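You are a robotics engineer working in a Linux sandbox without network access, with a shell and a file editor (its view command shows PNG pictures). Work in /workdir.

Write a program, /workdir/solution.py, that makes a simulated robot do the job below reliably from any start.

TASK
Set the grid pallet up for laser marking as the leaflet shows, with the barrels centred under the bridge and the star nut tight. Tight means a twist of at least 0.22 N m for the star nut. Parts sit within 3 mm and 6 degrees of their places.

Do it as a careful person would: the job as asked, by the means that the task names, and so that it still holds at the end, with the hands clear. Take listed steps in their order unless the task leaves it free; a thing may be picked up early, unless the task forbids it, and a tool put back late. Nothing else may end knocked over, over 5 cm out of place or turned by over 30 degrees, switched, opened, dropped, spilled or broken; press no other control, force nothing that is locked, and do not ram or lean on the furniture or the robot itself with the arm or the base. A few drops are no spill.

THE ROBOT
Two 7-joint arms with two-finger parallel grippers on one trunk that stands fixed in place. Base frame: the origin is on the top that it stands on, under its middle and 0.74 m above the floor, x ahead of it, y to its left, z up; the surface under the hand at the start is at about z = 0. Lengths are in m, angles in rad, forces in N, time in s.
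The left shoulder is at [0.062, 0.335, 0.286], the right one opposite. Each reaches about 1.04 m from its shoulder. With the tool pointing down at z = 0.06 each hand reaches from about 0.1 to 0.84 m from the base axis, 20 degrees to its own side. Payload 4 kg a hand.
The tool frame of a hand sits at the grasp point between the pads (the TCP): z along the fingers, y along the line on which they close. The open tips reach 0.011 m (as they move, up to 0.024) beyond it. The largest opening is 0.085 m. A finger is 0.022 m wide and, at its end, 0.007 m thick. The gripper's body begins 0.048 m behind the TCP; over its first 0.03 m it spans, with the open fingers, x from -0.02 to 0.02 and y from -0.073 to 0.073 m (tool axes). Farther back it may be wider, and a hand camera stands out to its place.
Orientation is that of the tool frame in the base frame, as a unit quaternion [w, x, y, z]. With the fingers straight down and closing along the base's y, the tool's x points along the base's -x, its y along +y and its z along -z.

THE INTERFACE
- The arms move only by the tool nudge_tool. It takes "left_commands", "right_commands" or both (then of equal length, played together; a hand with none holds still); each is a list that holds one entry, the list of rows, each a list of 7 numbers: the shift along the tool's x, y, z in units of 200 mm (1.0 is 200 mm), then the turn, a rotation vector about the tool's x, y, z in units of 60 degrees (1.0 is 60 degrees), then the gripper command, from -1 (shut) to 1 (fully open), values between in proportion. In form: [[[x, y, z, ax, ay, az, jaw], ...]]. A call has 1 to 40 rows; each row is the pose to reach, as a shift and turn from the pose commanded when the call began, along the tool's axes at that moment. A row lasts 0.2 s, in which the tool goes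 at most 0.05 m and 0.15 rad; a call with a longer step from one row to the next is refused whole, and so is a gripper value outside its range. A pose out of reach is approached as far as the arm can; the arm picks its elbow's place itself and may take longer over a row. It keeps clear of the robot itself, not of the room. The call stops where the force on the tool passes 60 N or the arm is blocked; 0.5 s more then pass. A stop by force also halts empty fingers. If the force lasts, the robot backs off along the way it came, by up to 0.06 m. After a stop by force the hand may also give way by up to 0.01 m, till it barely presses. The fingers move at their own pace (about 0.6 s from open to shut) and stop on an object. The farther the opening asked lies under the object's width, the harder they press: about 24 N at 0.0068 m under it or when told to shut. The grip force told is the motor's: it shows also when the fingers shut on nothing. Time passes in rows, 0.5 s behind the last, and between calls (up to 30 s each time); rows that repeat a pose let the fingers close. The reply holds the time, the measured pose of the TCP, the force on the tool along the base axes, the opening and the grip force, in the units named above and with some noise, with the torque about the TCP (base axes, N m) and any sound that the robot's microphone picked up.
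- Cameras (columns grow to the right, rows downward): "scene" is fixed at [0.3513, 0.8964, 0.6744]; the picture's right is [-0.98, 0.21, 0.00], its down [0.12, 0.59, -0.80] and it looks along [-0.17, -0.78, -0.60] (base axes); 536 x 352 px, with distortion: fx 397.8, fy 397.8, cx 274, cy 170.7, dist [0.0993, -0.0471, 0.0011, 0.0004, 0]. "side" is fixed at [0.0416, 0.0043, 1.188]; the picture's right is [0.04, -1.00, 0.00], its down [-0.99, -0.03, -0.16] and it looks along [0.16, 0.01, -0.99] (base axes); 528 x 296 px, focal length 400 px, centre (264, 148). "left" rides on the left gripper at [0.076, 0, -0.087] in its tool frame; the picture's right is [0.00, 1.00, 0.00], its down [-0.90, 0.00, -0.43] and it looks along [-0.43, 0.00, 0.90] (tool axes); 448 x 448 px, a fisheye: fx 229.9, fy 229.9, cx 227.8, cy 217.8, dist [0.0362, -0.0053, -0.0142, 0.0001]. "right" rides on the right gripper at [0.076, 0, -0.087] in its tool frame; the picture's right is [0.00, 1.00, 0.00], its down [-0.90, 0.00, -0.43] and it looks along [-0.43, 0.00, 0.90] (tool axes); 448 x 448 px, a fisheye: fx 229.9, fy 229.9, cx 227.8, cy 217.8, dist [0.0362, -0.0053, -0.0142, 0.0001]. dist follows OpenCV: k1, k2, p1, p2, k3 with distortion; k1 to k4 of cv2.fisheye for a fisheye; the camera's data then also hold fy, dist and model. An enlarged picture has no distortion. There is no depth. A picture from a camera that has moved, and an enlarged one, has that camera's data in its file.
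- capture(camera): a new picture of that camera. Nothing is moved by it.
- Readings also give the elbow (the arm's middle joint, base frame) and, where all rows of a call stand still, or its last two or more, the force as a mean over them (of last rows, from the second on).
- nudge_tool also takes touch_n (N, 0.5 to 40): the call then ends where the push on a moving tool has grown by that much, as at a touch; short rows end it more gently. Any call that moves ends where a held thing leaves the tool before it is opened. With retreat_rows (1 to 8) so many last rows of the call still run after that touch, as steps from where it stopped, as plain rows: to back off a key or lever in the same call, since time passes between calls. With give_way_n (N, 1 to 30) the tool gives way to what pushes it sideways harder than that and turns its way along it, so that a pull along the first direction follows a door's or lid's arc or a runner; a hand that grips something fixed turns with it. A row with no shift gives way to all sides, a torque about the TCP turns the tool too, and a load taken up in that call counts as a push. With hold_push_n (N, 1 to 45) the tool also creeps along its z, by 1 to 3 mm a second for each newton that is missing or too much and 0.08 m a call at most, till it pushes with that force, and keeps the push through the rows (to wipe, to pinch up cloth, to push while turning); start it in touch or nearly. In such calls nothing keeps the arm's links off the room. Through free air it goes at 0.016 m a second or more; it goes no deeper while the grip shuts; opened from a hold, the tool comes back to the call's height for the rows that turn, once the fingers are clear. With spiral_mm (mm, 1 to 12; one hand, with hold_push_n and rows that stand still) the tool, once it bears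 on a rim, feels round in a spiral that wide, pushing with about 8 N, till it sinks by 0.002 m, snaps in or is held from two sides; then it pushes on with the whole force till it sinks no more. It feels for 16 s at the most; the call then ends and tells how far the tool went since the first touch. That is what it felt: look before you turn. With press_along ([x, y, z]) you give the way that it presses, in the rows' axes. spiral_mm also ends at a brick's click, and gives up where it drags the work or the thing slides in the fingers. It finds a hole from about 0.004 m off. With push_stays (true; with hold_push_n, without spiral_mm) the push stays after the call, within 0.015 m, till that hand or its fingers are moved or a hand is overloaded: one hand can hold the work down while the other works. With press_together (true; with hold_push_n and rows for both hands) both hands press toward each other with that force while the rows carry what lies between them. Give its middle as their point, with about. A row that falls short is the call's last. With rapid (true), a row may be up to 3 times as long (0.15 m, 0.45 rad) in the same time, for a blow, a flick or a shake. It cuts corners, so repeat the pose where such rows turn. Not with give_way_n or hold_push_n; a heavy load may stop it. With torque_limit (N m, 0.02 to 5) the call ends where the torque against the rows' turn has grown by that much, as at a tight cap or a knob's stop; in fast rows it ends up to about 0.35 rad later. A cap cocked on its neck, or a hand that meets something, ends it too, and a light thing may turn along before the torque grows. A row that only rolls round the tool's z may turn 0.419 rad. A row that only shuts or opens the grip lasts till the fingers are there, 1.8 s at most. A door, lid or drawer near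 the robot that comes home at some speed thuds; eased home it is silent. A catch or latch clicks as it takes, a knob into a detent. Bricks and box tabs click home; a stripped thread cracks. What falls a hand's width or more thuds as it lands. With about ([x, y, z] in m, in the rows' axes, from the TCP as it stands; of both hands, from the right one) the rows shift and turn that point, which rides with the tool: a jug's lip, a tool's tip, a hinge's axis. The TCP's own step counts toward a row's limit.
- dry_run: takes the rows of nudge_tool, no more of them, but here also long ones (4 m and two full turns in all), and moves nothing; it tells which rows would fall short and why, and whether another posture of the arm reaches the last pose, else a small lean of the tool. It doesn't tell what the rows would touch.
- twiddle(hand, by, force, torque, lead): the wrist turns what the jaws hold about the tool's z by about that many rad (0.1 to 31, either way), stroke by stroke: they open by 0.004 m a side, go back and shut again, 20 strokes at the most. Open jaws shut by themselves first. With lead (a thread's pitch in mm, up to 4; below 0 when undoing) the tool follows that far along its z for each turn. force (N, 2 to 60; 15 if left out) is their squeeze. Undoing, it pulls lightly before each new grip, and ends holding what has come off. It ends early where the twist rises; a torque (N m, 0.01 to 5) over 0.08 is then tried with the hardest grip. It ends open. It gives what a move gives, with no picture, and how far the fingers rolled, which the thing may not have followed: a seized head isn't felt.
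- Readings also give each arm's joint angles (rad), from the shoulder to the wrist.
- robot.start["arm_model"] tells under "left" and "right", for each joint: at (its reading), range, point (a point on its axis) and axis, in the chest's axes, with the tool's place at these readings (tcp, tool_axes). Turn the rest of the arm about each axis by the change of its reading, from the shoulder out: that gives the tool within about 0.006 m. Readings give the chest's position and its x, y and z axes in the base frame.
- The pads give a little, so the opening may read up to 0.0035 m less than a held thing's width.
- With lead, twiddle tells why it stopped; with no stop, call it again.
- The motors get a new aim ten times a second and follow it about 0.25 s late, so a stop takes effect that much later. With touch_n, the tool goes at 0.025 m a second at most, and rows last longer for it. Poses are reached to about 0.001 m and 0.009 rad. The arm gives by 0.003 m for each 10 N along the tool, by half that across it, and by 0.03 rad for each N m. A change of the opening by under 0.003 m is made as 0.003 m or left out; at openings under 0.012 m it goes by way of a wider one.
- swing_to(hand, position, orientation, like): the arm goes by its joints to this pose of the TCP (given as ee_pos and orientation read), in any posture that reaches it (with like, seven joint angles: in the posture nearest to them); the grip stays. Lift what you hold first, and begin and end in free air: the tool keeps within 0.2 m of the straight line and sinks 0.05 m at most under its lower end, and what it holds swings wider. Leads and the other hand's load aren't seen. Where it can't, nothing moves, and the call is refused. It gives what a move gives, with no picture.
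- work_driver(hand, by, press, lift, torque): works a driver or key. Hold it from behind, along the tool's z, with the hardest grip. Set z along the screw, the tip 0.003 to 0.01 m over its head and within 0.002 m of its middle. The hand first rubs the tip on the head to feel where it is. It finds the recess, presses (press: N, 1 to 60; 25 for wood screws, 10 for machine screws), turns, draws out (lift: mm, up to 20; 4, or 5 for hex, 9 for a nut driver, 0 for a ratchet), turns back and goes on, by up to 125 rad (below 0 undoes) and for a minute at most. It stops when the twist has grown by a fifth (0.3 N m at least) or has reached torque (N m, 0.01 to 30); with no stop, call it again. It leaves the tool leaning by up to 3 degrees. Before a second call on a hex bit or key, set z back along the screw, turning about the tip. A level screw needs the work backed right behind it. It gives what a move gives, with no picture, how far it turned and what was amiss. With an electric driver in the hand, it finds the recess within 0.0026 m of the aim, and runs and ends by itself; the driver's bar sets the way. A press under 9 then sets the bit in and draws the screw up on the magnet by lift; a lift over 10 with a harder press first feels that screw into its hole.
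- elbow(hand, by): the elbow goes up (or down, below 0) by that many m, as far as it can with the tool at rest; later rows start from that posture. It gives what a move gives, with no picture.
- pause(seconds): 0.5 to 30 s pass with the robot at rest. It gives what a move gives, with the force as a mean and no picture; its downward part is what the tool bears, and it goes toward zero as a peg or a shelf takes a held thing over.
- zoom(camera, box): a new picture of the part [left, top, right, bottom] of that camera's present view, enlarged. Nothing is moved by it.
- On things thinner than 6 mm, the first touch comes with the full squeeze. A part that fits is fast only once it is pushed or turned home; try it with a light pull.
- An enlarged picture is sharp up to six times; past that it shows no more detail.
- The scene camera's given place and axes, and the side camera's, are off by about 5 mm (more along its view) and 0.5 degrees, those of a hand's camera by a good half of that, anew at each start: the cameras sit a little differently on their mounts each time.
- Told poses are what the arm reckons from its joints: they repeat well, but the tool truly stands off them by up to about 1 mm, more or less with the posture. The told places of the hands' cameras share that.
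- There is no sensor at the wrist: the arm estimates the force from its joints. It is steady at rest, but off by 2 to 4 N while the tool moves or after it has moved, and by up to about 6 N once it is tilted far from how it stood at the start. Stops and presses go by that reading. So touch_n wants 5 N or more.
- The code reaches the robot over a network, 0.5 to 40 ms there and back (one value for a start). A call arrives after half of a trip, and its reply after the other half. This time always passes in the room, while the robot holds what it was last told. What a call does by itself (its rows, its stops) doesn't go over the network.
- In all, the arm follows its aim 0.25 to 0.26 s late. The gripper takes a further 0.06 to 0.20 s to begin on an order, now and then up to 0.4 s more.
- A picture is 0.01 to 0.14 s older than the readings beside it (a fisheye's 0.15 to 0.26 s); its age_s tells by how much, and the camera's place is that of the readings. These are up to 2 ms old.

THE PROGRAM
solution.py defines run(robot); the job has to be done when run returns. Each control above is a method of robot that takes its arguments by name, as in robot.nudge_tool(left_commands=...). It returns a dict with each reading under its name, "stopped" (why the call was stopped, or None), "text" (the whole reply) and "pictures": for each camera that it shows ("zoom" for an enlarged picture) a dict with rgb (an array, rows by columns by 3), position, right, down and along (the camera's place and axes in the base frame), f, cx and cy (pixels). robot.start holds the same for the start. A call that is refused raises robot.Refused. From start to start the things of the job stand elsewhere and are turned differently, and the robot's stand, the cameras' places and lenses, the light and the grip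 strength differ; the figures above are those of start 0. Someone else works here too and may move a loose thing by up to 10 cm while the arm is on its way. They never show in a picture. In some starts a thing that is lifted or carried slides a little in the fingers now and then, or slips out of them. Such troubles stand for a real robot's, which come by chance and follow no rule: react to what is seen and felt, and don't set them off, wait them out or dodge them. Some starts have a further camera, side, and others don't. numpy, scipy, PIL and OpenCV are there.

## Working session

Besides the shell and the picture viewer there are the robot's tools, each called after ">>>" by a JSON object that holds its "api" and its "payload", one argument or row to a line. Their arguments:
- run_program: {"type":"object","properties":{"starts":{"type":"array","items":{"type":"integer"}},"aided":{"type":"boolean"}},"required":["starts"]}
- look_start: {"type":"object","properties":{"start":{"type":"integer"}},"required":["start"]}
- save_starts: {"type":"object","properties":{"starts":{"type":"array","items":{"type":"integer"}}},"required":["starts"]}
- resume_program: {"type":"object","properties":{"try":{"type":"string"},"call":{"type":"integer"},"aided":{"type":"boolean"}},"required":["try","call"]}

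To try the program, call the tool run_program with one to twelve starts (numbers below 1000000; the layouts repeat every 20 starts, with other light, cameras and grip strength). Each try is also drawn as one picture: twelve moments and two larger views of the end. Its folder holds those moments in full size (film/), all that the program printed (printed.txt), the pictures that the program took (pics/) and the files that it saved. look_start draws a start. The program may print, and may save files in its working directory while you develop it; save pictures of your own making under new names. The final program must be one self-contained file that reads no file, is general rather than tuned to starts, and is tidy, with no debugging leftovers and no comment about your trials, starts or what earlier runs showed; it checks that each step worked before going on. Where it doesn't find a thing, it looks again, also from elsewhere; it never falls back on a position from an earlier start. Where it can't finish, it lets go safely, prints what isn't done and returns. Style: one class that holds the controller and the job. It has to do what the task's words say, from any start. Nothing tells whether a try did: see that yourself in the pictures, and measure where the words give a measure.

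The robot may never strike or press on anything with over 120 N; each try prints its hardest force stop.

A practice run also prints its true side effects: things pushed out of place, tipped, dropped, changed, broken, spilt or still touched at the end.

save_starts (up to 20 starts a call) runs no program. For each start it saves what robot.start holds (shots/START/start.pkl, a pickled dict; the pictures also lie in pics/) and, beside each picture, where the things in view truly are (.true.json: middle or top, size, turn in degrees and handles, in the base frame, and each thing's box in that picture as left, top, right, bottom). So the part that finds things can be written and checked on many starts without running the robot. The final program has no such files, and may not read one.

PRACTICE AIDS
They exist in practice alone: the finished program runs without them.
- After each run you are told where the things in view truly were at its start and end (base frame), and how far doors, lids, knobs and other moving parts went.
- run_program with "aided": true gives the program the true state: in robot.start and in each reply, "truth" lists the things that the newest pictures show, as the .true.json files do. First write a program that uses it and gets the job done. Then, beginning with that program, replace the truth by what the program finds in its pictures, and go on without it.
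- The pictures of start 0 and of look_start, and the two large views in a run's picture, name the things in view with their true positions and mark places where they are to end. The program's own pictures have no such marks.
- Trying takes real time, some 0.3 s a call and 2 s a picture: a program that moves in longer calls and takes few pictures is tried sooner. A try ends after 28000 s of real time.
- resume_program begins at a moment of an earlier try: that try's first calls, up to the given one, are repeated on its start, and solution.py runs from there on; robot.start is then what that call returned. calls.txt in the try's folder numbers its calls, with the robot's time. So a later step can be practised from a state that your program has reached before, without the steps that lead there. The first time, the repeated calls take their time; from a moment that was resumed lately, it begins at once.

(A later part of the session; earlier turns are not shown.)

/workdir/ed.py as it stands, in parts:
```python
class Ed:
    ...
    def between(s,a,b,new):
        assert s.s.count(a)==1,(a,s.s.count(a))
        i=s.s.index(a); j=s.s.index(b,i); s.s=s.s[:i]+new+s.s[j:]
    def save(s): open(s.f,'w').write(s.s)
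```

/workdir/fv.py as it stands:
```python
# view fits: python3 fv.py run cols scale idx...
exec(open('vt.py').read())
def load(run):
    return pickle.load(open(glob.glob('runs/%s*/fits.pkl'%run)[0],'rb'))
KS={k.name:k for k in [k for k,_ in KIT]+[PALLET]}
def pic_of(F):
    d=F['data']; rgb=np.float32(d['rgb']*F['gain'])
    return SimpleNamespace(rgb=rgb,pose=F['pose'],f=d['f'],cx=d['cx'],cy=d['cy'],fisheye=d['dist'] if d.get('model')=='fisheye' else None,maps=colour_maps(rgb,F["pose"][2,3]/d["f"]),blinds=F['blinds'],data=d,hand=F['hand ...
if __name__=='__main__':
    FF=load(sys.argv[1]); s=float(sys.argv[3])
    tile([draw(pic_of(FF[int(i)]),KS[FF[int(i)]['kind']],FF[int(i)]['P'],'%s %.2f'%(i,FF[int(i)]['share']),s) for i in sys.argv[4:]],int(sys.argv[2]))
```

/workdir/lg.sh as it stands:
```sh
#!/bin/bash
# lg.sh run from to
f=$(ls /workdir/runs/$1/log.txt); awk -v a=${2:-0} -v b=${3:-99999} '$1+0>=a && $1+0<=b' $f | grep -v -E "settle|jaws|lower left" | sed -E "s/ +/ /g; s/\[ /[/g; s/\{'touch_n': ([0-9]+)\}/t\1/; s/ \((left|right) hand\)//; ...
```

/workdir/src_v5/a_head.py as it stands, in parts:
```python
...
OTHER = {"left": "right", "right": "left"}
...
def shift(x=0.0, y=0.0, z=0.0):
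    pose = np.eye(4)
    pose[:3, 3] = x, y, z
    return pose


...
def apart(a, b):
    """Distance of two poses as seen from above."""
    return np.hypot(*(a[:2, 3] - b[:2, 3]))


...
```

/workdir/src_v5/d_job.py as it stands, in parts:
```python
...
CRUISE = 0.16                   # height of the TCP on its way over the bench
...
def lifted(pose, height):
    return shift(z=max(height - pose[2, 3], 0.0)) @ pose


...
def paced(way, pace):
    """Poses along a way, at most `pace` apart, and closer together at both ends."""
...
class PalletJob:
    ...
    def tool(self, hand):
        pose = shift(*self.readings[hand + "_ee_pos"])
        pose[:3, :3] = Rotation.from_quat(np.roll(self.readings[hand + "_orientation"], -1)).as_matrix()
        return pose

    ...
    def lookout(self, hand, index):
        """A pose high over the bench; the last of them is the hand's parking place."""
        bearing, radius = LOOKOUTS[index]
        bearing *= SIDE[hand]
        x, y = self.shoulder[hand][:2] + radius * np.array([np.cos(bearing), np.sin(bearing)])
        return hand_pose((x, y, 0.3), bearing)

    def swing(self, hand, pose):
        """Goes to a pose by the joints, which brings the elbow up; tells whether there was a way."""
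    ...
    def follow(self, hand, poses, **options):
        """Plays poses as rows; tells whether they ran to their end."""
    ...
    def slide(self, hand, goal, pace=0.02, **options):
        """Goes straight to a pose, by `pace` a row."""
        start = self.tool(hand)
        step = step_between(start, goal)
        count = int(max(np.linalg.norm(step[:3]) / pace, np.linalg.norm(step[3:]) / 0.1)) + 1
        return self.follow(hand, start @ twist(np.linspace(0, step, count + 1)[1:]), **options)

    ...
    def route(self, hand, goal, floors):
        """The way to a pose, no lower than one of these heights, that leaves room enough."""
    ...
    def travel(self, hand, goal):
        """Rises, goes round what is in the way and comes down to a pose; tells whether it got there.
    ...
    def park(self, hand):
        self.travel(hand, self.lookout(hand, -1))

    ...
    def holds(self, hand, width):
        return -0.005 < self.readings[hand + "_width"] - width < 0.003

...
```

```bash
cd /workdir && python3 - <<'E'
from ed import Ed
e=Ed('src/d_job.py')
e.between('    def travel(self, hand, goal):','    def park(self, hand):','''    def travel(self, hand, goal):
        """Rises, goes round what is in the way and comes down to a pose; tells whether it got there.

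        Where the arm falls short or its shoulder winds up, it backs off, unwinds at its parking
        place and tries a higher way, at last by its joints.
        """
        other, home = OTHER[hand], self.lookout(hand, -1)
        if apart(self.tool(other), self.lookout(other, -1)) > 0.02 and self.pallet:
            self.park(other)
        pace = 0.024 if self.held else 0.036
        lowest = [0.04, CRUISE] if self.held else [CRUISE]
        for attempt, floors in enumerate((lowest + [0.24, 0.32], [0.24, 0.32], [0.3])):
            if attempt:
                self.slide(hand, lifted(self.tool(hand) @ shift(z=-0.03), 0.2))
                if self.follow(hand, paced(self.route(hand, home, floors), pace)):
                    self.swing(hand, home)
            if attempt == 2 and not self.swing(hand, lifted(goal, 0.3)):
                break
            if self.follow(hand, paced(self.route(hand, goal, floors), pace)):
                if attempt or np.abs(self.readings[hand + "_joint angles"][:3]).max() < 2.7:
                    return True
            if self.held and not self.holds(hand, self.held.width):
                break
        return False

''')
e.save()
E
cat ed.py; sed -n 268,300p src/d_job.py; grep -h -E "TRAVEL.*False|REFUSED" runs/02[0-9]_*/log.txt | wc -l; grep -l -E "TRAVEL.*False|REFUSED" runs/0[12][0-9]_*/log.txt
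```

```text
class Ed:
    def __init__(s,f): s.f=f; s.s=open(f).read()
    def rep(s,a,b,cnt=1):
        assert s.s.count(a)==cnt,(a,s.s.count(a)); s.s=s.s.replace(a,b)
    def between(s,a,b,new):
        assert s.s.count(a)==1,(a,s.s.count(a))
        i=s.s.index(a); j=s.s.index(b,i); s.s=s.s[:i]+new+s.s[j:]
    def save(s): open(s.f,'w').write(s.s)
            best = max(best, (room - 0.01 * least, way), key=lambda option: option[0])
        return [start, *best[1], goal]

    def travel(self, hand, goal):
        """Rises, goes round what is in the way and comes down to a pose; tells whether it got there.

        Where the arm falls short or its shoulder winds up, it backs off, unwinds at its parking
        place and tries a higher way, at last by its joints.
        """
        other, home = OTHER[hand], self.lookout(hand, -1)
        if apart(self.tool(other), self.lookout(other, -1)) > 0.02 and self.pallet:
            self.park(other)
        pace = 0.024 if self.held else 0.036
        lowest = [0.04, CRUISE] if self.held else [CRUISE]
        for attempt, floors in enumerate((lowest + [0.24, 0.32], [0.24, 0.32], [0.3])):
            if attempt:
                self.slide(hand, lifted(self.tool(hand) @ shift(z=-0.03), 0.2))
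                if self.follow(hand, paced(self.route(hand, home, floors), pace)):
                    self.swing(hand, home)
            if attempt == 2 and not self.swing(hand, lifted(goal, 0.3)):
                break
            if self.follow(hand, paced(self.route(hand, goal, floors), pace)):
                if attempt or np.abs(self.readings[hand + "_joint angles"][:3]).max() < 2.7:
                    return True
            if self.held and not self.holds(hand, self.held.width):
                break
        return False

    def park(self, hand):
        self.travel(hand, self.lookout(hand, -1))

    # --------------------------------------------------------------------------------- looking

83
runs/013_start5/log.txt
runs/015_start1/log.txt
runs/017_start0/log.txt
runs/017_start14/log.txt
runs/017_start16/log.txt
runs/017_start2/log.txt
runs/017_start4/log.txt
runs/017_start8/log.txt
runs/018_start47/log.txt
runs/021_start120/log.txt
runs/021_start129/log.txt
runs/021_start131/log.txt
runs/021_start132/log.txt
runs/024_start122/log.txt
runs/024_start123/log.txt
runs/024_start124/log.txt
runs/024_start126/log.txt
runs/026_start202/log.txt
runs/026_start205/log.txt
runs/026_start207/log.txt
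runs/029_start227/log.txt
runs/029_start230/log.txt
runs/029_start231/log.txt
runs/029_start235/log.txt
runs/029_start236/log.txt
runs/029_start239/log.txt
```

```bash
cd /workdir && cat src/c_vision.py
```

```text
# -------------------------------------------------------------------------------------- vision

def project(picture, points):
    """Pixels of points of the base frame."""
    x, y, z = np.moveaxis((points - picture.pose[:3, 3]) @ picture.pose[:3, :3], -1, 0)
    if picture.fisheye is None:
        scale = picture.f / np.maximum(z, 1e-3)
    else:
        aside = np.hypot(x, y) + 1e-9
        angle = np.minimum(np.arctan2(aside, z), 1.2)
        scale = picture.f * angle * np.polyval([*picture.fisheye[::-1], 1], angle ** 2) / aside
    return np.stack([picture.cx + scale * x, picture.cy + scale * y], axis=-1)


def in_view(picture, points, margin=0.0):
    """Which points lie in the picture and not behind one of the boxes that block its view."""
    pixels = project(picture, points)
    size = np.array(picture.rgb.shape[1::-1])
    seen = ((pixels > 3) & (pixels < size - 4)).all(axis=-1)
    if picture.fisheye is not None:
        seen &= np.linalg.norm(pixels - (picture.cx, picture.cy), axis=-1) < 0.52 * size[0]
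    for pose, half, rounding in picture.blinds:
        eye = (picture.pose[:3, 3] - pose[:3, 3]) @ pose[:3, :3]
        rays = (points - picture.pose[:3, 3]) @ pose[:3, :3] + 1e-9
        half = np.add(half, rounding + margin)
        a, b = (-half - eye) / rays, (half - eye) / rays
        enter, leave = np.minimum(a, b).max(axis=-1), np.maximum(a, b).min(axis=-1)
        seen &= (enter > leave) | (enter > 1) | (leave < 0)
    return seen


def colour_at(picture, points, image=None):
    """What the picture, or an image of its size, shows at points of the base frame."""
    pixels = np.atleast_2d(project(picture, points)).astype(np.float32)
    maps = pixels if pixels.ndim == 3 else pixels[None]
    values = cv2.remap(picture.rgb if image is None else image, maps[..., 0], maps[..., 1],
                       cv2.INTER_LINEAR, borderMode=cv2.BORDER_REPLICATE)
    return values if pixels.ndim == 3 else values[0]


def colour_maps(rgb, pixel):
    """How much each pixel, of this size on the bench, looks like the mat or like a kind of thing."""
    def ramp(value, low, high):
        return np.clip((value - low) / (high - low), 0, 1)

    r, g, b = np.moveaxis(cv2.GaussianBlur(rgb, (0, 0), 0.6), -1, 0)
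    total = r + g + b + 20
    maps = {"red": ramp((r - 2 * g + b) / total, 0.1, 0.4) * ramp((r - b) / total, 0.0, 0.15),
            "blue": ramp((b - np.maximum(r, g)) / total, 0.05, 0.22),
            "yellow": ramp((np.minimum(r, 1.3 * g) - b) / total, 0.08, 0.22)}
    maps["yellow"] *= 1 - ramp((r - 2 * g + b) / total, 0.15, 0.3)
    maps["mat"] = ramp((g - r) / (g + r + 12), 0.07, 0.2) * (1 - maps["blue"])
    maps["grey"] = np.clip(1 - sum(maps.values()), 0, 1)
    on_mat = np.float32(maps["mat"] > 0.9)
    usual = np.median(g[on_mat > 0]) if on_mat.sum() > 500 else 110
    nearby = ((cv2.GaussianBlur(g * on_mat, (0, 0), 7) + 0.05 * usual)
              / (cv2.GaussianBlur(on_mat, (0, 0), 7) + 0.05))
    light = ramp(total / 3 / nearby, 0.7, 0.95)
    maps["metal"], maps["dark"] = maps["grey"] * light, maps["grey"] * (1 - light)
    scale = max(0.0011 / pixel, 1.0)
    calm = scale * ndimage.gaussian_gradient_magnitude(np.log(total), 0.9 * scale) < 0.022
    for name, colour, size in (("steel", "metal", 0.018), ("knob", "yellow", 0.04)):
        # a small part stands out from a wide face of its own colour by its gleams and shades
        inner = ndimage.distance_transform_edt(calm & (maps[colour] > 0.5)) > 1.5 * scale
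        faces = ndimage.label(inner)[0]
        wide = inner & (np.bincount(faces.ravel())[faces] > (size / pixel) ** 2)
        maps[name] = maps[colour] * (1 - cv2.dilate(np.uint8(wide), cv2.getStructuringElement(
            cv2.MORPH_ELLIPSE, (2 * int(3.5 * scale) + 1,) * 2)))
    maps["sheet"] = 1 - maps["mat"]
    return maps


def stencils(kind, pose, cell):
    """Weights over a thing's footprint and over a band around it, for cv2.filter2D."""
    size = int((np.linalg.norm(apply(pose, kind.corners)[:, :2], axis=1).max() + 0.016) / cell)
    body = np.zeros((2 * size + 1,) * 2, np.uint8)
    for solid in kind.solids:
        hull = cv2.convexHull(np.float32(apply(pose, solid)[:, :2] / cell + size))
        cv2.fillConvexPoly(body, np.int32(hull * 16), 1, shift=4)
    inside = ndimage.distance_transform_edt(body) * cell > 0.002
    outside = ndimage.distance_transform_edt(1 - body) * cell
    band = np.float32((outside > 0.003) & (outside < 0.012))
    if kind is PALLET:          # its holes count as much as its outline
        holes = np.int32(np.round(apply(pose, HOLES)[:, :2] / cell + size))
        band[holes[:, 1], holes[:, 0]] = band.sum() / len(holes)
    if kind is LEAFLET:         # only its front edge and its two corners stand on the mat
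        y, x = (np.indices(body.shape) - size) * cell
        depth = x * pose[0, 0] + y * pose[1, 0]
        band *= np.where(depth > 0, 8.0, 1.0) * (depth < 0.02)
    return np.float32(inside / inside.sum()), np.float32(band / band.sum())


def search(pictures, kind, rests, centre, reach, cell=0.002):
    """Likely places of a kind within `reach` (x, y) of a centre, as (score, pose), the best first.

    The pictures are merged into views from straight above, at the height of its top in each rest.
    """
    x, y = (middle + np.arange(-half, half, cell) for middle, half in zip(centre, reach))
    points = np.stack(np.broadcast_arrays(x, y[:, None], TOP), axis=-1)
    weights = []
    for picture in pictures:
        coarse = points[1::3, 1::3]
        distance = np.linalg.norm(coarse - picture.pose[:3, 3], axis=-1)
        weight = in_view(picture, coarse, 0.004) * (picture.pose[2, 3] / distance) ** 3 / distance
        weights.append(cv2.resize(np.float32(weight), (len(x), len(y))) ** 2)

    def from_above(colour, height, unseen):
        level = np.dstack([points[..., :2], np.full(points.shape[:2], height)])
        return (sum(weight * colour_at(picture, level, picture.maps[colour])
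                    for picture, weight in zip(pictures, weights) if weight.any())
                + 0.01 * unseen) / (sum(weights) + 0.01)

    found = []
    for rest in rests:
        corners, disc = apply(rest, kind.corners), on_end(kind, rest)
        alike = from_above(kind.colour, max(corners[:, 2].max() - (0.001 if disc else 0.004), 0), 0.3)
        period = kind.period if rest[2, 2] > 0.9 else np.pi
        count = 1 if disc else max(int(period * np.abs(corners[:, :2]).max() / 0.008), 6)
        yaws = (np.arange(count) / count - 0.5) * period
        best, best_yaw = np.full(alike.shape, -1.0), np.zeros(alike.shape)
        for yaw in np.arange(-0.4, 0.41, 0.02) if kind is LEAFLET else yaws:
            inside, band = stencils(kind, turn("z", yaw) @ rest, cell)
            score = cv2.filter2D(alike, -1, inside - band, borderType=cv2.BORDER_CONSTANT)
            best_yaw[score > best] = yaw
            best = np.maximum(best, score)
        best = cv2.GaussianBlur(best, (0, 0), 0.7)
        peaks = (best == ndimage.maximum_filter(best, int(0.02 / cell))) & (best > 0.2)
        found += [(best[row, column], shift(x[column], y[row]) @ turn("z", best_yaw[row, column]) @ rest)
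                  for row, column in np.argwhere(peaks)]
    return sorted(found, key=lambda place: -place[0])


def mat_round(pictures, kind, pose):
    """The share of a ring round a thing on which one of the pictures shows the bare mat."""
    ring = circle(np.linalg.norm(kind.half) / MM, 0) + apply(pose, kind.middle) * (1, 1, 0)
    return np.max([in_view(picture, ring) * colour_at(picture, ring, picture.maps["mat"])
                   for picture in pictures], axis=0).mean()


def skin(kind, count):
    """Points spread over a kind's surface, about its middle, and their normals."""
    hulls = [ConvexHull(solid) for solid in kind.solids]
    faces = np.vstack([hull.points[hull.simplices] for hull in hulls])
    areas = np.linalg.norm(np.cross(faces[:, 1] - faces[:, 0], faces[:, 2] - faces[:, 0]), axis=1)
    chosen = np.searchsorted(np.cumsum(areas), (np.arange(count) + 0.5) / count * areas.sum())
    points = np.einsum("pc,pci->pi", np.random.default_rng(0).dirichlet(np.ones(3), count), faces[chosen])
    normals = np.vstack([hull.equations for hull in hulls])[chosen, :3]
    beside = np.c_[points + 0.0005 * normals, np.ones(count)]
    bare = np.all([(beside @ hull.equations.T).max(axis=1) > 0 for hull in hulls], axis=0)
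    return points[bare] - kind.middle, normals[bare]


def locate(pictures, kind, centre, solid):
    """The pose of a part that has fallen near a point, and the share of its edges that was found.

    For each way that it can lie, a swarm of poses seeks the one that best fills its silhouettes
    while it rests on the bench or on the solid boxes.
    """
    size = np.linalg.norm(kind.half) + 0.02
    cell, corner = size / 30, np.array([centre[0] - size, centre[1] - size, -0.01])
    counts = 61, 61, int((0.08 + size) / cell)
    points = (corner + cell * np.moveaxis(np.indices(counts), 0, -1)).reshape(61, -1, 3)
    votes = [(in_view(picture, points) * (2 * colour_at(picture, points, picture.maps[kind.colour]) - 1))
             .reshape(counts) for picture in pictures]
    room = np.array([np.minimum(box_distance(part, solid).min(axis=1), part[:, 2])
                     for part in points]).reshape(counts)
    z = points[..., 2].reshape(counts)
    fall = z - cell - np.maximum.accumulate(np.where(room < 0.001, z, -1), axis=2)
    room = np.where(room > 0, np.maximum(room, fall), room)      # only what is under it bears it
    rays = np.array([picture.pose[:3, 3] - centre for picture in pictures])
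    rays /= np.linalg.norm(rays, axis=1, keepdims=True)
    body, normals = skin(kind, 400)

    def merit(middles, turns):
        cells = ((body @ np.swapaxes(turns, 1, 2) + middles[:, None] - corner) / cell).T
        facing = np.abs(normals @ (rays @ turns).transpose(1, 2, 0))
        filled = np.mean([share * ndimage.map_coordinates(vote, cells, order=1)
                          for share, vote in zip(facing, votes)], axis=(0, 1))
        return 2 * filled - 20 * np.abs(ndimage.map_coordinates(room, cells, order=1).min(axis=0))

    random, found = np.random.default_rng(0), []
    for rest, half_turn in itertools.product(kind.rests, (0, np.pi)):
        lever = np.abs(body @ rest[:3, :3].T).mean(axis=0)
        lever = np.r_[1, 1, 1, 2 * np.hypot(lever[[1, 0, 0]], lever[[2, 2, 1]])]
        states = random.uniform((-0.012, -0.012, 0, -0.3, -0.3, 0), (0.012, 0.012, 0.05, 0.3, 0.3, np.pi),
                                (1000, 6)) + (*centre[:2], apply(rest, kind.middle)[2], 0, 0, half_turn)
        for spread in 0.006 * 0.82 ** np.arange(14):
            turns = Rotation.from_euler("xyz", states[:, 3:]).as_matrix() @ rest[:3, :3]
            order = np.argsort(0.05 * np.hypot(*states[:, 3:5].T) - merit(states[:, :3], turns))[:40]
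            states = np.repeat(states[order], 10, axis=0)
            states[1:] += random.normal(0, spread, (399, 6)) * random.random((399, 1)) / lever
        middle, guess, tilt = shift(*states[0, :3]), np.eye(4), min(0.003 / max(kind.half), 0.15)
        guess[:3, :3] = turns[order[0]]
        pose, share = fit(pictures, kind, middle @ guess @ shift(*-kind.middle), middle,
                          (0.002, 0.002, 0.002, tilt, tilt, tilt), (0.004, 0.004, 0.004, 0.1, 0.1, 0.1))
        found.append((merit(apply(pose, [kind.middle]), pose[None, :3, :3])[0] + 0.7 * share
                      + 0.02 * (pose[2, 2] > 0.7), share, pose))
    _, share, pose = max(found, key=lambda place: place[0])
    return pose, share


def outline(picture, kind, pose):
    """Points on the edges of a thing that the picture shows, and their outward pixel normals."""
    def normals_of(pixels):
        along = np.roll(pixels, -1, axis=0) - pixels
        length = np.linalg.norm(along, axis=1) + 1e-9
        return np.c_[along[:, 1], -along[:, 0]] / length[:, None], length

    hulls = []
    for solid in [] if kind is PALLET else kind.solids:
        pixels = project(picture, apply(pose, solid))
        hulls.append(solid[cv2.convexHull(np.float32(pixels), returnPoints=False).ravel()])
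    points, normals = [np.zeros((0, 3))], [np.zeros((0, 2))]
    for index, loop in enumerate(hulls + kind.rims):
        pixels = project(picture, apply(pose, loop))
        if index >= len(hulls) and cv2.contourArea(np.float32(pixels), oriented=True) > 0:
            continue
        normal, length = normals_of(pixels)
        ends = np.r_[0, np.cumsum(length)]
        count = int(np.clip(ends[-1] / 5, 12, 200))
        place = np.interp((np.arange(count) + 0.5) / count * ends[-1], ends, np.arange(len(ends)))
        edge = place.astype(int)
        point = loop[edge] + (np.roll(loop, -1, axis=0) - loop)[edge] * (place - edge)[:, None]
        beside = project(picture, apply(pose, point)) + 1.5 * normal[edge]
        keep = in_view(picture, apply(pose, point))
        for other in hulls if index < len(hulls) else []:
            if other is not loop:
                corners = project(picture, apply(pose, other))
                keep &= np.einsum("pci,ci->pc", beside[:, None] - corners,
                                  normals_of(corners)[0]).max(axis=1) > 0
        points.append(point[keep])
        normals.append(normal[edge][keep])
    return np.vstack(points), np.vstack(normals)


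def edge_finder(picture, kind, blur):
    """A function that tells how strong the kind's edge is at pixels, across given normals."""
    if kind.coloured:
        image = 2.5 * picture.maps[kind.colour][..., None]
    elif kind is PALLET:
        image = 2 * picture.rgb / (cv2.GaussianBlur(picture.rgb, (0, 0), 25) + 15)
    else:
        image = np.log(picture.rgb + 15)
        image = image + 1.5 * (image - image.mean(axis=2, keepdims=True))
    slopes = [blur / 1.2 * ndimage.gaussian_filter(image, (blur, blur, 0), order=order)
              for order in ((0, 1, 0), (1, 0, 0))]

    def strength(pixels, normals):
        maps = np.float32(pixels)
        across = sum(cv2.remap(slope, maps[..., 0], maps[..., 1], cv2.INTER_LINEAR)
                     .reshape(*pixels.shape[:2], -1) * normals[..., axis, None]
                     for axis, slope in enumerate(slopes))
        return np.maximum(-across[..., 0], 0) if kind.coloured else np.linalg.norm(across, axis=-1)

    return strength


def fit(pictures, kind, guess, frame, span, trust):
    """Pose of a thing from its edges, and the share of them that was found.

    The search covers `span` around the guess and `trust` is how far the thing may be expected to
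    stand off it, both as shifts and turns in the axes of `frame`.
    """
    to_frame, trust = np.linalg.inv(frame) @ guess, np.array(trust, float)
    finders = [edge_finder(picture, kind, 1.2) for picture in pictures]

    def edges(step):
        """For each picture that shows enough of the outline: its index, the points and their normals."""
        pose = frame @ twist(step) @ to_frame
        seen = [(index, *outline(picture, kind, pose)) for index, picture in enumerate(pictures)]
        return [edge for edge in seen if len(edge[1]) >= 12]

    def pixels_at(steps, index, points):
        poses = frame @ twist(steps) @ to_frame
        return project(pictures[index],
                       points @ np.swapaxes(poses[:, :3, :3], 1, 2) + poses[:, None, :3, 3])

    def pull(step, index, points, normals):
        """How many pixels each point moves across its edge for a change of the step."""
        pixels = pixels_at(step + np.vstack([np.zeros(6), 1e-4 * np.eye(6)]), index, points)
        return pixels[0], np.einsum("kpi,pi->pk", pixels[1:] - pixels[0], normals) / 1e-4

    def settle(step):
        for window in (max(stride, 6), max(0.6 * stride, 5), 4, 3, 2.5, 2.5):
            offsets, profiles, slopes = np.arange(-window, window + 0.01, 0.25), [], []
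            for index, points, normals in edges(step):
                pixels, slope = pull(step, index, points, normals)
                profiles.append(finders[index](pixels[:, None] + offsets[:, None] * normals[:, None],
                                               normals[:, None]))
                slopes.append(slope)
            if not profiles:
                return 0.0, step
            profile, slope = np.vstack(profiles), np.vstack(slopes)
            peak = (profile * np.exp(-0.5 * (offsets / (1.5 * window)) ** 2)).argmax(axis=1)
            height, miss = profile[np.arange(len(peak)), peak], offsets[peak]
            weight = height ** 2 / (height ** 2 + 0.1 ** 2) * (np.abs(miss) < window)
            change = np.zeros(6)
            for _ in range(4):
                heed = weight / (1 + ((miss - slope @ change) / (0.35 * window)) ** 2) / 4
                change = np.linalg.solve(slope.T * heed @ slope + np.diag(1 / trust ** 2),
                                         slope.T * heed @ miss - step / trust ** 2)
            step = step + change
        return np.mean(weight * np.exp(-0.5 * ((miss - slope @ change) / 1.5) ** 2)), step

    few = [(index, points[::thin], normals[::thin]) for index, points, normals in edges(np.zeros(6))
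           for thin in [len(points) * len(pictures) // 120 + 1]]
    if not few:
        return guess, 0.0
    pace = np.percentile(np.abs(np.vstack([pull(np.zeros(6), *edge)[1] for edge in few])), 85, axis=0)
    for stride in np.arange(3.5, 20):       # pixels from one tried pose to the next
        counts = np.round(np.array(span) * pace / stride).astype(int)
        if np.prod(2 * counts + 1) < 12000:
            break
    steps = np.array(list(itertools.product(
        *[np.linspace(-s, s, 2 * n + 1) if n else [0.0] for s, n in zip(span, counts)])))
    seen = np.hstack([edge_finder(pictures[index], kind, stride / 2.5)(
        pixels_at(steps, index, points), normals[None]) for index, points, normals in few])
    scores = (seen / (seen + 0.1)).mean(axis=1)
    results = []
    while len(results) < 4 and scores.max() > 0:
        step = steps[scores.argmax()]
        results.append(settle(step))
        scores[(np.abs(steps - step) * pace).max(axis=1) < 2.5 * stride] = 0
    share, step = max(results, key=lambda result: result[0], default=(0.0, np.zeros(6)))
    pose = frame @ twist(step) @ to_frame
    if len(pictures) > 1:       # views disagree by up to a millimetre, so each is judged by itself
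        body = apply(pose, skin(kind, 100)[0] + kind.middle)
        span, trust = (0.0015, 0.0015, 0, 0, 0, 0), (0.001, 0.001, 0.0005, 0.01, 0.01, 0.01)
        share = np.mean([fit([picture], kind, pose, frame, span, trust)[1]
                         * min(in_view(picture, body).mean() / 0.6, 1.0) for picture in pictures])
    return pose, share


def refit(pictures, kind, pose, span, rise=0.0):
    """Pose of a part that lies within `span` of this pose, and the share of its edges that was found.

    Several views also tell its tilt and its height, which may be off by as much as `rise`.
    """
    yaw = 0 if on_end(kind, pose) else min(0.008 / max(kind.half), 0.3)
    height, tilt = (max(rise, 0.002), 0.02) if len(pictures) > 1 else (0.0002, 0.002)
    return fit(pictures, kind, pose, shift(*apply(pose, kind.middle)), (span, span, rise, 0, 0, yaw),
               (0.02, 0.02, height, tilt, tilt, yaw + 0.001))
```

```bash
cd /workdir && for r in 026_start202 026_start207 029_start230 029_start231 029_start235 029_start236 029_start239 024_start122 024_start126; do echo == $r; grep -E "TRAVEL.*False|REFUSED|SLIP" runs/$r/log.txt | head -5; done; ./lg.sh 029_start231 0 900 | grep -v "pallet share" | grep -v "TRAVEL.*True" | grep -n -i -E "pin|parts" | head -90 | cut -c1-190
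```

```text
== 026_start202
 190.0   TRAVEL right False [ -62.1  146.2    8.   -36.8    2.  -271.5] elbow z 0.58 off 0.14
 190.0 SLIP locating pin tool [244.   90.   84.2]
== 026_start207
1816.6 REFUSED swing_to it found no way there; nothing moved
1816.6   TRAVEL left False [  -39.7   -28.3    25.2    -4.6    -0.7 -1902.6] elbow z 0.64 off 0.03
== 029_start230
 219.1   TRAVEL left False [ 143.9  330.8   -0.4    1.1    3.7 -186.3] elbow z 0.62 off 0.19
 219.1 SLIP locating pin tool [504.7 464.2  81.5]
 381.5   TRAVEL left False [-280.   -34.6  -30.5   -1.1   -0.5   55.7] elbow z 0.57 off 0.19
 381.5 SLIP blank tag tool [ 291.7 -162.    52.4]
== 029_start231
 837.7   TRAVEL right False [-230.1  103.8  -17.7   -0.1   -5.6  -61.3] elbow z 0.50 off 0.27
 837.7 SLIP plate nest tool [223.1  58.4  69.6]
== 029_start235
 126.4   TRAVEL right False [  195.1   -80.      2.5    -3.8     1.8 -1481.1] elbow z 0.62 off 0.06
 126.4 SLIP locating pin tool [137.5 133.6  85.9]
== 029_start236
 446.3   TRAVEL right False [  91.9  -78.4  -14.6   -1.8   -0.6 -375.8] elbow z 0.62 off 0.17
 446.3 SLIP clamp bridge tool [ 428.5 -103.5  111.9]
== 029_start239
 219.9   TRAVEL right False [  0.7 118.2   3.2   1.4  -5.  -96.6] elbow z 0.60 off 0.07
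 219.9 SLIP locating pin tool [235.8 102.   85.6]
 289.1   TRAVEL right False [-110.8  -58.3   -1.8   -2.5    1.3 1964.4] elbow z 0.50 off 0.22
 289.1 SLIP locating pin tool [231.1 107.1  79.9]
 380.2   TRAVEL left False [  91.1  300.8  -64.2    1.6    1.2 1116.2] elbow z 0.64 off 0.18
== 024_start122
 129.3   TRAVEL right False [ 107.7  113.8  -10.8  -42.9    2.1 -350.7] elbow z 0.63 off 0.02
 129.3 SLIP locating pin tool [194.8  30.1  85. ]
 253.7   TRAVEL right False [-0.3  0.3 -0.8 -1.9  1.5  2.2] elbow z 0.63 off 0.15
 253.7 SLIP locating pin tool [ 339.8 -149.    81.8]
 395.9   TRAVEL right False [ -63.3  145.6   10.8  -26.7   -1.1 -273.3] elbow z 0.56 off 0.16
== 024_start126
 158.7   TRAVEL right False [-10.3  30.2  53.5   2.4   0.7  24. ] elbow z 0.63 off 0.09
 158.7 SLIP locating pin tool [374.4 -21.2 135.1]
 426.2   TRAVEL right False [ -3.5  10.9  -0.1  -6.    0.2 -90.6] elbow z 0.61 off 0.12
 426.2 SLIP locating pin tool [304.9  41.   83.5]
 619.9   TRAVEL left False [-0.7 -1.6 -1.6 -9.5  4.7 -0.7] elbow z 0.62 off 0.12
1: 100.8 parts bl[499 148 14] ne[113 190 13] ta[293 -453 15] nu[429 -473 12] ba[293 -599 18] ba[293 -547 18] br[419 -671 9] pi[413 -23 15] pi[315 -5 15] pi[91 -81 15] pi[655 -419 15]
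2: 100.8 plan locating pin FINAL cost 0.4 left lean -0.00>-0.00 w 12 open 32 grip [0. 0. 42.] q7 -1.0 0.2 cpu 0.5
3: 108.1 fit#8 ng pin share 0.72 step [-0.8 -1.4 0. -0.1 -0.2 -0. ] [412.2 -25.4 15. ] yaw -11.3 tilt 0.0
4: 108.1 plan locating pin FINAL cost 0.3 left lean -0.00>0.00 w 12 open 32 grip [0. 0. 42.] q7 -1.0 0.2 cpu 0.4
6: 115.6 fit#9 ng pin share 0.52 step [-0.5 -0.4 -0. -0.1 -0.1 -0.3] [411.8 -25.9 15. ] yaw -11.3 tilt 0.0
7: 121.6 fit#10 ng pin share 0.58 step [-0.1 0.2 0.1 -0.6 -9.5 -0.3] [389.7 -179. 54.5] yaw -90.1 tilt 0.6
9: 135.3 fit#12 ng pin share 0.88 step [0.1 0. 0. -0. 0.1 -0. ] [390.2 -178.9 23.4] yaw -90.0 tilt 0.0
10: 135.3 PUT locating pin tries 2
11: 135.3 plan locating pin FINAL cost 0.8 right lean -0.00>-0.00 w 12 open 32 grip [-0. 0. 42.] q7 1.9 -0.7 cpu 1.2
12: 150.2 fit#13 ng pin share 0.71 step [-0.8 -1.6 0. 0.6 -0.8 -0. ] [314.2 -7.6 15. ] yaw -11.3 tilt 0.1
13: 150.2 plan locating pin FINAL cost 0.5 right lean -0.00>-0.00 w 12 open 32 grip [-0. 0. 42.] q7 1.9 -0.7 cpu 0.5
15: 157.1 fit#14 ng pin share 0.61 step [-0.4 -0.6 0. 1.9 -0.4 -0.2] [313.4 -7.6 15. ] yaw -11.3 tilt 0.1
16: 164.0 fit#15 ng pin share 0.65 step [0.3 -0.2 0.9 1. -2. -0.1] [391.3 -299.3 55. ] yaw 89.6 tilt 0.2
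18: 176.9 fit#17 ng pin share 0.74 step [0.1 0.1 0. 0. 0. -0. ] [391.6 -299.5 23.4] yaw 89.7 tilt 0.0
19: 176.9 PUT locating pin tries 2
20: 176.9 plan locating pin FINAL cost 0.7 left lean -0.00>-0.00 w 12 open 32 grip [-0. 0. 42.] q7 -0.9 0.0 cpu 0.3
21: 189.5 fit#18 ng pin share 0.71 step [-0.5 -1.8 0. 0.1 -0.2 0. ] [90.5 -83.8 15. ] yaw -11.2 tilt 0.0
22: 189.5 plan locating pin FINAL cost 0.2 left lean -0.00>0.00 w 12 open 32 grip [0. -0. 42.] q7 -0.9 0.0 cpu 0.3
24: 196.1 fit#19 ng pin share 0.54 step [-0.4 -0.6 -0. -0.6 -0.4 -0.2] [89.8 -84.1 15. ] yaw -11.3 tilt 0.0
25: 201.9 fit#20 ng pin share 0.55 step [-0.1 0.4 -0.4 -0.8 -9.8 -0.2] [309.9 -218. 54.3] yaw -45.1 tilt 0.7
27: 212.7 fit#22 ng pin share 0.89 step [0.5 -0.7 0. 0. 0.1 -0. ] [310.5 -219.3 23.5] yaw -45.0 tilt 0.0
28: 212.7 PUT locating pin tries 2
29: 212.7 plan locating pin FINAL cost 3.5 right lean 0.60>0.60 w 12 open 32 grip [-0. -10.2 44. ] q7 1.0 -0.1 cpu 1.0
30: 226.4 fit#23 ng pin share 0.07 step [7.6 -6.9 0. -0. 0. 0. ] [662.6 -426.9 15. ] yaw -11.2 tilt 0.0
31: 226.4 LOST locating pin at [655. -420. 15.]
32: 241.7 SEEK#0 locating pin truth []
33: 256.8 locate#24 ng pin at [705. -594. 15.] share 0.00 [742.3 -603.2 24. ] yaw 148.6 tilt 90.0
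34: 256.8 fit#25 ng pin share 0.22 step [0.1 0.5 -0.1 -0.7 0.6 -0.1] [703.8 -587.2 15.1] yaw -11.3 tilt 0.1
35: 256.8 fit#26 ng pin share 0.08 step [1.2 1. 0. -0.9 0.7 -0.9] [704.9 -586.7 15.2] yaw -11.3 tilt 0.1
36: 256.8 fit#27 ng pin share 0.00 step [-0. 0. 0. 0. 0. 0.] [703.6 -587.7 15.2] yaw -11.3 tilt 0.1
37: 256.8 fit#28 ng pin x3 share 0.09 step [-1.4 6.3 0.2 0.3 -1.9 0. ] [703.6 -587.7 15.2] yaw -11.3 tilt 0.1
38: 274.8 locate#29 ng pin at [703. -574. 15.] share 0.00 [741.6 -594.4 13.8] yaw 158.4 tilt 90.0
39: 274.8 fit#30 ng pin share 0.21 step [0.1 -1.2 -0. 0.5 -0.1 0.9] [695.4 -586.3 15.1] yaw -11.2 tilt 0.1
40: 274.8 fit#31 ng pin share 0.08 step [-0.7 0.1 -0. -0. -1.1 -0.8] [694.6 -585. 15.1] yaw -11.3 tilt 0.1
41: 274.8 fit#32 ng pin share 0.00 step [0. 0. 0. -0. -0. 0.] [695.3 -585.1 15.1] yaw -11.3 tilt 0.1
42: 274.8 fit#33 ng pin x3 share 0.10 step [-7.7 -11.1 0.1 1.3 -1.1 -0. ] [695.3 -585.1 15.1] yaw -11.3 tilt 0.1
43: 274.8 fit#34 ng pin share 0.00 step [0. 0. 0. 0. 0. 0.] [704.9 -568.4 14.1] yaw -11.2 tilt 0.1
44: 274.8 fit#35 ng pin share 0.08 step [-1.2 0.5 -0. 0.3 -1.9 -1.4] [703.7 -567.9 14. ] yaw -11.3 tilt 0.2
45: 274.8 fit#36 ng pin share 0.20 step [-0.1 -0.4 0.1 -0.6 0.4 -0.1] [704.8 -568.8 14.1] yaw -11.3 tilt 0.1
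46: 274.8 fit#37 ng pin x3 share 0.09 step [1.9 -12.4 -0.9 -0.4 -0.9 0. ] [704.9 -568.4 14.1] yaw -11.2 tilt 0.1
47: 295.4 locate#38 ng pin at [513. -392. 6.] share 0.51 [513.4 -391.7 6.5] yaw -70.4 tilt 89.3
48: 295.4 fit#39 ng pin share 0.42 step [-0.6 0.3 -0. -0.8 -0. -0.9] [512.8 -391.5 6.5] yaw -97.7 tilt 89.8
49: 295.4 fit#40 ng pin share 0.77 step [0. 0.2 0. 0.5 -0. 0.2] [513.5 -391.6 6.6] yaw -102.2 tilt 89.9
50: 295.4 fit#41 ng pin share 0.50 step [-0. 0.6 0.1 -0. 0.1 -0.5] [513.4 -391.2 6.7] yaw -102.0 tilt 89.8
51: 295.4 fit#42 ng pin x3 share 0.56 step [0.4 0.2 0.6 -2.8 0.5 9. ] [513.4 -391.8 6.6] yaw -100.4 tilt 89.8
52: 295.4 fit#43 ng pin share 0.15 step [-0.8 1.2 -0.3 -1.6 -1.8 0.2] [519.1 -401.5 13.7] yaw -11.2 tilt 0.1
53: 295.4 fit#44 ng pin share 0.28 step [0.4 0. -0.1 0.2 0.3 0.3] [520.3 -402.7 13.9] yaw -11.2 tilt 0.1
54: 295.4 fit#45 ng pin share 0.15 step [0.1 -0.1 -0. -0.3 0.2 -0.2] [520. -402.8 14. ] yaw -11.3 tilt 0.1
55: 295.4 fit#46 ng pin x3 share 0.18 step [0.9 1.3 -1. 0.6 2. 0. ] [519.9 -402.7 14. ] yaw -11.2 tilt 0.1
56: 295.4 fit#47 ng pin share 0.15 step [-0.2 0. -0. -0.6 0.3 0.2] [500.6 -382.4 14.9] yaw -11.2 tilt 0.1
57: 295.4 fit#48 ng pin share 0.07 step [-1.2 -0.4 0.1 0.9 1. 1.1] [499.6 -382.9 15. ] yaw -11.2 tilt 0.1
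58: 295.4 fit#49 ng pin share 0.16 step [0.1 -0.1 -0. 0.5 0.5 0. ] [500.8 -382.6 14.9] yaw -11.2 tilt 0.1
59: 295.4 fit#50 ng pin x3 share 0.13 step [-8.2 5.5 -0.1 0.4 -2.6 0. ] [500.8 -382.5 14.9] yaw -11.3 tilt 0.2
61: 295.4 plan locating pin DETOUR [525.7 -500.1] cost 23.0 right lean -0.25>0.14 w 30 open 50 grip [-22.1 -4.3 15. ] q7 -0.5 0.0 cpu 2.0
62: 309.6 fit#51 ng pin share 0.71 step [-0.5 9.1 0. 0. 0. 1.5] [513. -382.8 6. ] yaw 94.6 tilt 90.0
63: 309.6 NOPLAN locating pin
64: 309.6 LOST locating pin at [513. -382.8 6. ]
65: 327.5 SEEK#1 locating pin truth []
66: 342.8 locate#52 ng pin at [337. -536.8 35. ] share 0.33 [307.9 -548.1 30. ] yaw -167.8 tilt 97.5
67: 342.8 fit#53 ng pin share 0.05 step [1.2 -1.2 0. 1.6 1.3 0.2] [327. -529.1 35.3] yaw -11.2 tilt 1.0
68: 342.8 fit#54 ng pin share 0.23 step [0.8 0.2 -0.1 -4.6 4.9 -1.1] [326.6 -527.6 35.1] yaw -11.3 tilt 1.3
69: 342.8 fit#55 ng pin share 0.24 step [-0.7 1.1 -0.1 -1.2 0.7 -0.4] [325.1 -526.8 35.1] yaw -11.3 tilt 1.2
70: 342.8 fit#56 ng pin x3 share 0.18 step [-11.2 8.9 0.2 -18.2 -8. -0. ] [325.8 -527.9 35.2] yaw -11.2 tilt 1.1
71: 362.7 locate#57 ng pin at [307.9 -548.1 30. ] share 0.26 [298.6 -549.9 30. ] yaw 6.6 tilt 98.1
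72: 362.7 fit#58 ng pin share 0.40 step [0.1 -0. 0. -0.9 -5.1 -8.7] [309.3 -557. 30.1] yaw -164.5 tilt 95.8
73: 362.7 fit#59 ng pin share 0.41 step [-1.2 -0.1 0.1 0.1 -1.1 2.1] [308.1 -557. 30.2] yaw -165.0 tilt 96.0
74: 362.7 fit#60 ng pin share 0.15 step [-1.5 1.3 -0.1 0.5 -0.6 -1. ] [307.7 -555.7 30. ] yaw -165.5 tilt 96.1
75: 362.7 fit#61 ng pin x3 share 0.32 step [1.3 -8.9 0.1 1.7 -25.1 9.3] [309.2 -556.9 30.1] yaw -165.2 tilt 96.1
76: 384.1 locate#62 ng pin at [375. -230.8 35. ] share 0.09 [399.9 -247.8 31.7] yaw -20.5 tilt 45.7
77: 384.1 fit#63 ng pin share 0.33 step [1.5 0.4 0.1 -1.9 2.1 1.4] [387.3 -237.1 34.7] yaw -11.2 tilt 0.2
78: 384.1 fit#64 ng pin share 0.01 step [-0. 0. -0. -0.1 0. 0. ] [385.8 -237.5 34.6] yaw -11.2 tilt 0.2
79: 384.1 fit#65 ng pin share 0.18 step [0.1 -0.1 -0. -1.6 2. 0. ] [385.9 -237.6 34.6] yaw -11.2 tilt 0.2
80: 384.1 fit#66 ng pin x3 share 0.16 step [10.8 -6.7 -0.4 3. 0.5 -0. ] [385.8 -237.5 34.6] yaw -11.2 tilt 0.2
81: 384.1 fit#67 ng pin share 0.28 step [-0.3 1.9 0.4 -3.8 -0.8 0.2] [383.4 -222.3 55.5] yaw -11.2 tilt 0.3
82: 384.1 fit#68 ng pin share 0.05 step [0.7 0.2 -0.1 -0.7 0.8 -0.6] [384.3 -224. 55.1] yaw -11.3 tilt 0.4
83: 384.1 fit#69 ng pin share 0.14 step [-1.3 1.3 -0.3 -1.2 0.1 1.2] [382.4 -222.8 54.9] yaw -11.2 tilt 0.4
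84: 384.1 fit#70 ng pin x3 share 0.16 step [-1.3 10.6 0.2 3.2 5.9 0. ] [383.7 -224.2 55.2] yaw -11.2 tilt 0.4
85: 384.1 fit#71 ng pin share 0.03 step [-0.1 -0.5 -0.1 -0.3 0.7 -0.9] [378.4 -217.1 24.9] yaw -170.1 tilt 90.1
86: 384.1 fit#72 ng pin share 0.16 step [1.6 1. -0.2 -0.8 1. 0.9] [380.1 -215.6 24.7] yaw -156.2 tilt 90.1
87: 384.1 fit#73 ng pin share 0.09 step [-0.6 1.8 -0.2 -0.7 1.5 4.5] [377.9 -214.8 24.7] yaw -163.8 tilt 90.1
88: 384.1 fit#74 ng pin x3 share 0.09 step [9.6 12.1 -1. 0.1 0.7 243. ] [378.5 -216.7 25. ] yaw 177.4 tilt 90.0
89: 384.1 fit#75 ng pin share 0.07 step [0.4 0.5 0.1 0.8 -0.2 -0.6] [388.9 -220.8 46. ] yaw 130.4 tilt 90.7
90: 384.1 fit#76 ng pin share 0.09 step [0.8 -1. -0.1 -0.1 0.4 -1.3] [389.4 -222.2 45.8] yaw 135.2 tilt 90.7
91: 384.1 fit#77 ng pin share 0.20 step [-0.7 2.3 -0.3 -0.7 1.9 1.6] [387.8 -218.9 45.6] yaw 142.5 tilt 90.7
92: 384.1 fit#78 ng pin x3 share 0.12 step [9.5 11.5 -0.1 6.9 9. -300.5] [388.5 -221.2 45.9] yaw 133.8 tilt 90.6
93: 405.7 locate#79 ng pin at [409. -250.8 35. ] share 0.08 [399. -250. 23.5] yaw 92.4 tilt 109.0
94: 405.7 fit#80 ng pin share 0.01 step [-0.2 -0.2 0. 0.1 -0.1 0.2] [399.6 -248.6 34. ] yaw -11.2 tilt 0.1
95: 405.7 fit#81 ng pin share 0.15 step [0.1 0. 0. -0.6 0.2 -0.1] [399.8 -248.4 34. ] yaw -11.3 tilt 0.1
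96: 405.7 fit#82 ng pin share 0.11 step [-1.2 -1.5 -0.2 -0.5 -0.8 1.6] [398.6 -250. 33.7] yaw -11.2 tilt 0.2
97: 405.7 fit#83 ng pin x3 share 0.09 step [-9.2 2.3 -1. -0. -2.3 -0. ] [399.8 -248.4 34. ] yaw -11.3 tilt 0.1
```

```bash
cd /workdir && cat sv.py; cat sk5.py; cat sm.py; cat fa.py
```

```text
import pickle,glob,time,sys
exec(''.join(open('src/%s.py'%n).read() for n in('a_head','b_parts','c_vision','d_job')))
from ortho import tile
np.set_printoptions(precision=2,suppress=True,linewidth=170)
def pic_of(F):
    d=F['data']; rgb=np.float32(d['rgb']*F['gain'])
    return SimpleNamespace(rgb=rgb,pose=F['pose'],f=d['f'],cx=d['cx'],cy=d['cy'],fisheye=d['dist'] if d.get('model')=='fisheye' else None,maps=colour_maps(rgb,F["pose"][2,3]/d["f"]),blinds=list(F['blinds']),data=d,hand=F['hand'])
def load(n):
    S=pickle.load(open(glob.glob('runs/0*_start%d/sv.pkl'%(100+n))[0],'rb'))
    j=PalletJob(SimpleNamespace(start=S['start'])); j.centre=S['centre']; j.low=S['low']; j.keep_out=S['out']; j.tall=S['tall']; j.pallet=S['pallet']
    j.keep_out[-1]=(j.keep_out[-1][0],(.1,.21,.08),.012)
    tr=S['truth']; tr=tr['things'] if isinstance(tr,dict) else tr
    return S,j,[pic_of(F) for F in S['pics']],tr
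def ortho_(pictures,centre,reach,cell,z,key=None):
    x,y=(m+np.arange(-h,h,cell) for m,h in zip(centre,reach))
    pts=np.stack(np.broadcast_arrays(x,y[:,None],z),axis=-1); num=0; den=0
    for p in pictures:
        d=np.linalg.norm(pts-p.pose[:3,3],axis=-1); w=(in_view(p,pts,0.004)*(p.pose[2,3]/d)**3/d)**2
        v=colour_at(p,pts,None if key is None else np.dstack([p.maps[key]*255]*3))
        num=num+w[...,None]*v; den=den+w[...,None]
    return np.ascontiguousarray(np.uint8(np.clip(num/(den+.01),0,255)).transpose(1,0,2)[::-1,::-1])
if __name__=='__main__':
  for n in map(int,sys.argv[1:]) if sys.argv[1:] else range(20):
    S,j,pics,tr=load(n); out=''
    for kind,count in KIT:
        T=np.array([t['centre'] for t in tr if t['name']==kind.name]); good=[]; bad=[]
        for sc,pose in search(pics,kind,[shift(z=kind.stand)@kind.rests[0]],j.centre,BENCH):
            if not j.vacant(kind,pose): continue
            if kind is PIN: sc+=0.4*(mat_round(pics,kind,pose)-1)
            d=np.hypot(*(T-pose[:3,3])[:,:2].T).min()
            if d<0.012: good.append((sc,d)); j.things.append(loose_part(kind,pose))
            else: bad.append((sc,pose))
        good.sort(reverse=True); bad.sort(key=lambda b:-b[0]); flag='!' if len(good)<count or bad and bad[0][0]>good[count-1][0]-0.1 else ' '
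        out+=' |%s%s %s'%(flag,kind.name.split()[-1][:3],','.join('%d'%(100*s) for s,_ in good)+'/'+('%d'%(100*bad[0][0]) if bad else '-')+('%s'%np.int32(bad[0][1][:2,3]*1e3) if bad and flag=='!' else '')+(' e%d'%(1e3*max(d for _,d in good)) if good and max(d for _,d in good)>.005 else ''))
    print(n,out[out.rindex('|'):],flush=True)
exec(open('sv.py').read().split("if __name__")[0])
S=pickle.load(open(glob.glob('runs/%s*/seek.pkl'%sys.argv[1])[0],'rb')); ims=[]
for i in sys.argv[2:]:
    s=S[int(i)]; k={k.name:k for k,_ in KIT}[s['kind']]; P=[pic_of(p) for p in s['pics']]; cell=max(s['reach'])/250
    a=ortho_(P,s['centre'],s['reach'],cell,0.02); b=ortho_(P,s['centre'],s['reach'],cell,0.02,k.colour); ims+=[a,b]
    print([(round(float(sc),2),np.int32(apply(p,k.middle)*1e3)) for sc,p in search(P,k,k.rests,s['centre'],s['reach'])[:4]])
tile(ims,2)
# summary of runs: python3 sm.py 018 [-v]
import sys,glob,re
for f in sorted(glob.glob('runs/%s*/log.txt'%sys.argv[1]),key=lambda f:int(f.split('start')[1].split('/')[0])):
    L=open(f).read().split('\n'); ev=[]; el=0
    for l in L:
        w=l.split()
        if len(w)<2: continue
        if w[1]=='TRAVEL' and w[3]=='True': el=max(el,float(w[-1])); continue
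        if w[1]=='TRAVEL' and 'INJECT' in ev[-1:][0:1].__repr__(): continue
        if w[1] in('SLIP','LOST','ASIDE','TRAVEL','NOPLAN','INJECT','REFUSED','SWINGSTOP'): ev.append('%s:%s@%d'%(w[1],w[3][:3] if w[1]!='TRAVEL' else w[3],float(w[0])))
        elif w[1]=='plan' and 'DETOUR' in l and not (ev and ev[-1].startswith('DET')): ev.append('DET@%d'%float(w[0]))
        elif w[1]=='nudge_tool': ev.append('SPIRAL@%d'%float(w[0]))
        elif w[1].startswith('locate'): ev.append('loc'+re.search(r'share (\S+)',l)[1][1:])
        elif '-l' in sys.argv and w[1].startswith('fit') and float(re.search(r'share (\S+)',l)[1])<0.42: ev.append('low:%s%s%s'%(w[1][3:],w[2][-3:],re.search(r'share (\S+)',l)[1][1:]))
        elif w[1]=='nudge' and "'touch_n': 14" in l: ev.append('PUSH@%d'%float(w[0]))
        elif w[1]=='nudge' and 'touch_n' not in l: ev.append('STOP@%d'%float(w[0]))
    n=sum(l.split()[1:2]==['PUT'] for l in L); pr=open(f.replace('log.txt','printed.txt')).read().strip()
    print(f.split('/')[1],'put',n,'elb',el,'t',L[-2].split()[0],' '.join(ev),pr[-300:])
# all views of fits: python3 fa.py run scale idx...
exec(open('fv.py').read().split("if __name__")[0])
FF=load(sys.argv[1]); s=float(sys.argv[2]); ims=[]
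for i in sys.argv[3:]:
    F=FF[int(i)]
    for p in F['all']: ims.append(draw(pic_of(p),KS[F['kind']],F['P'],'%s %.2f'%(i,F['share']),s))
tile(ims,6 if s<.6 else 3)
```

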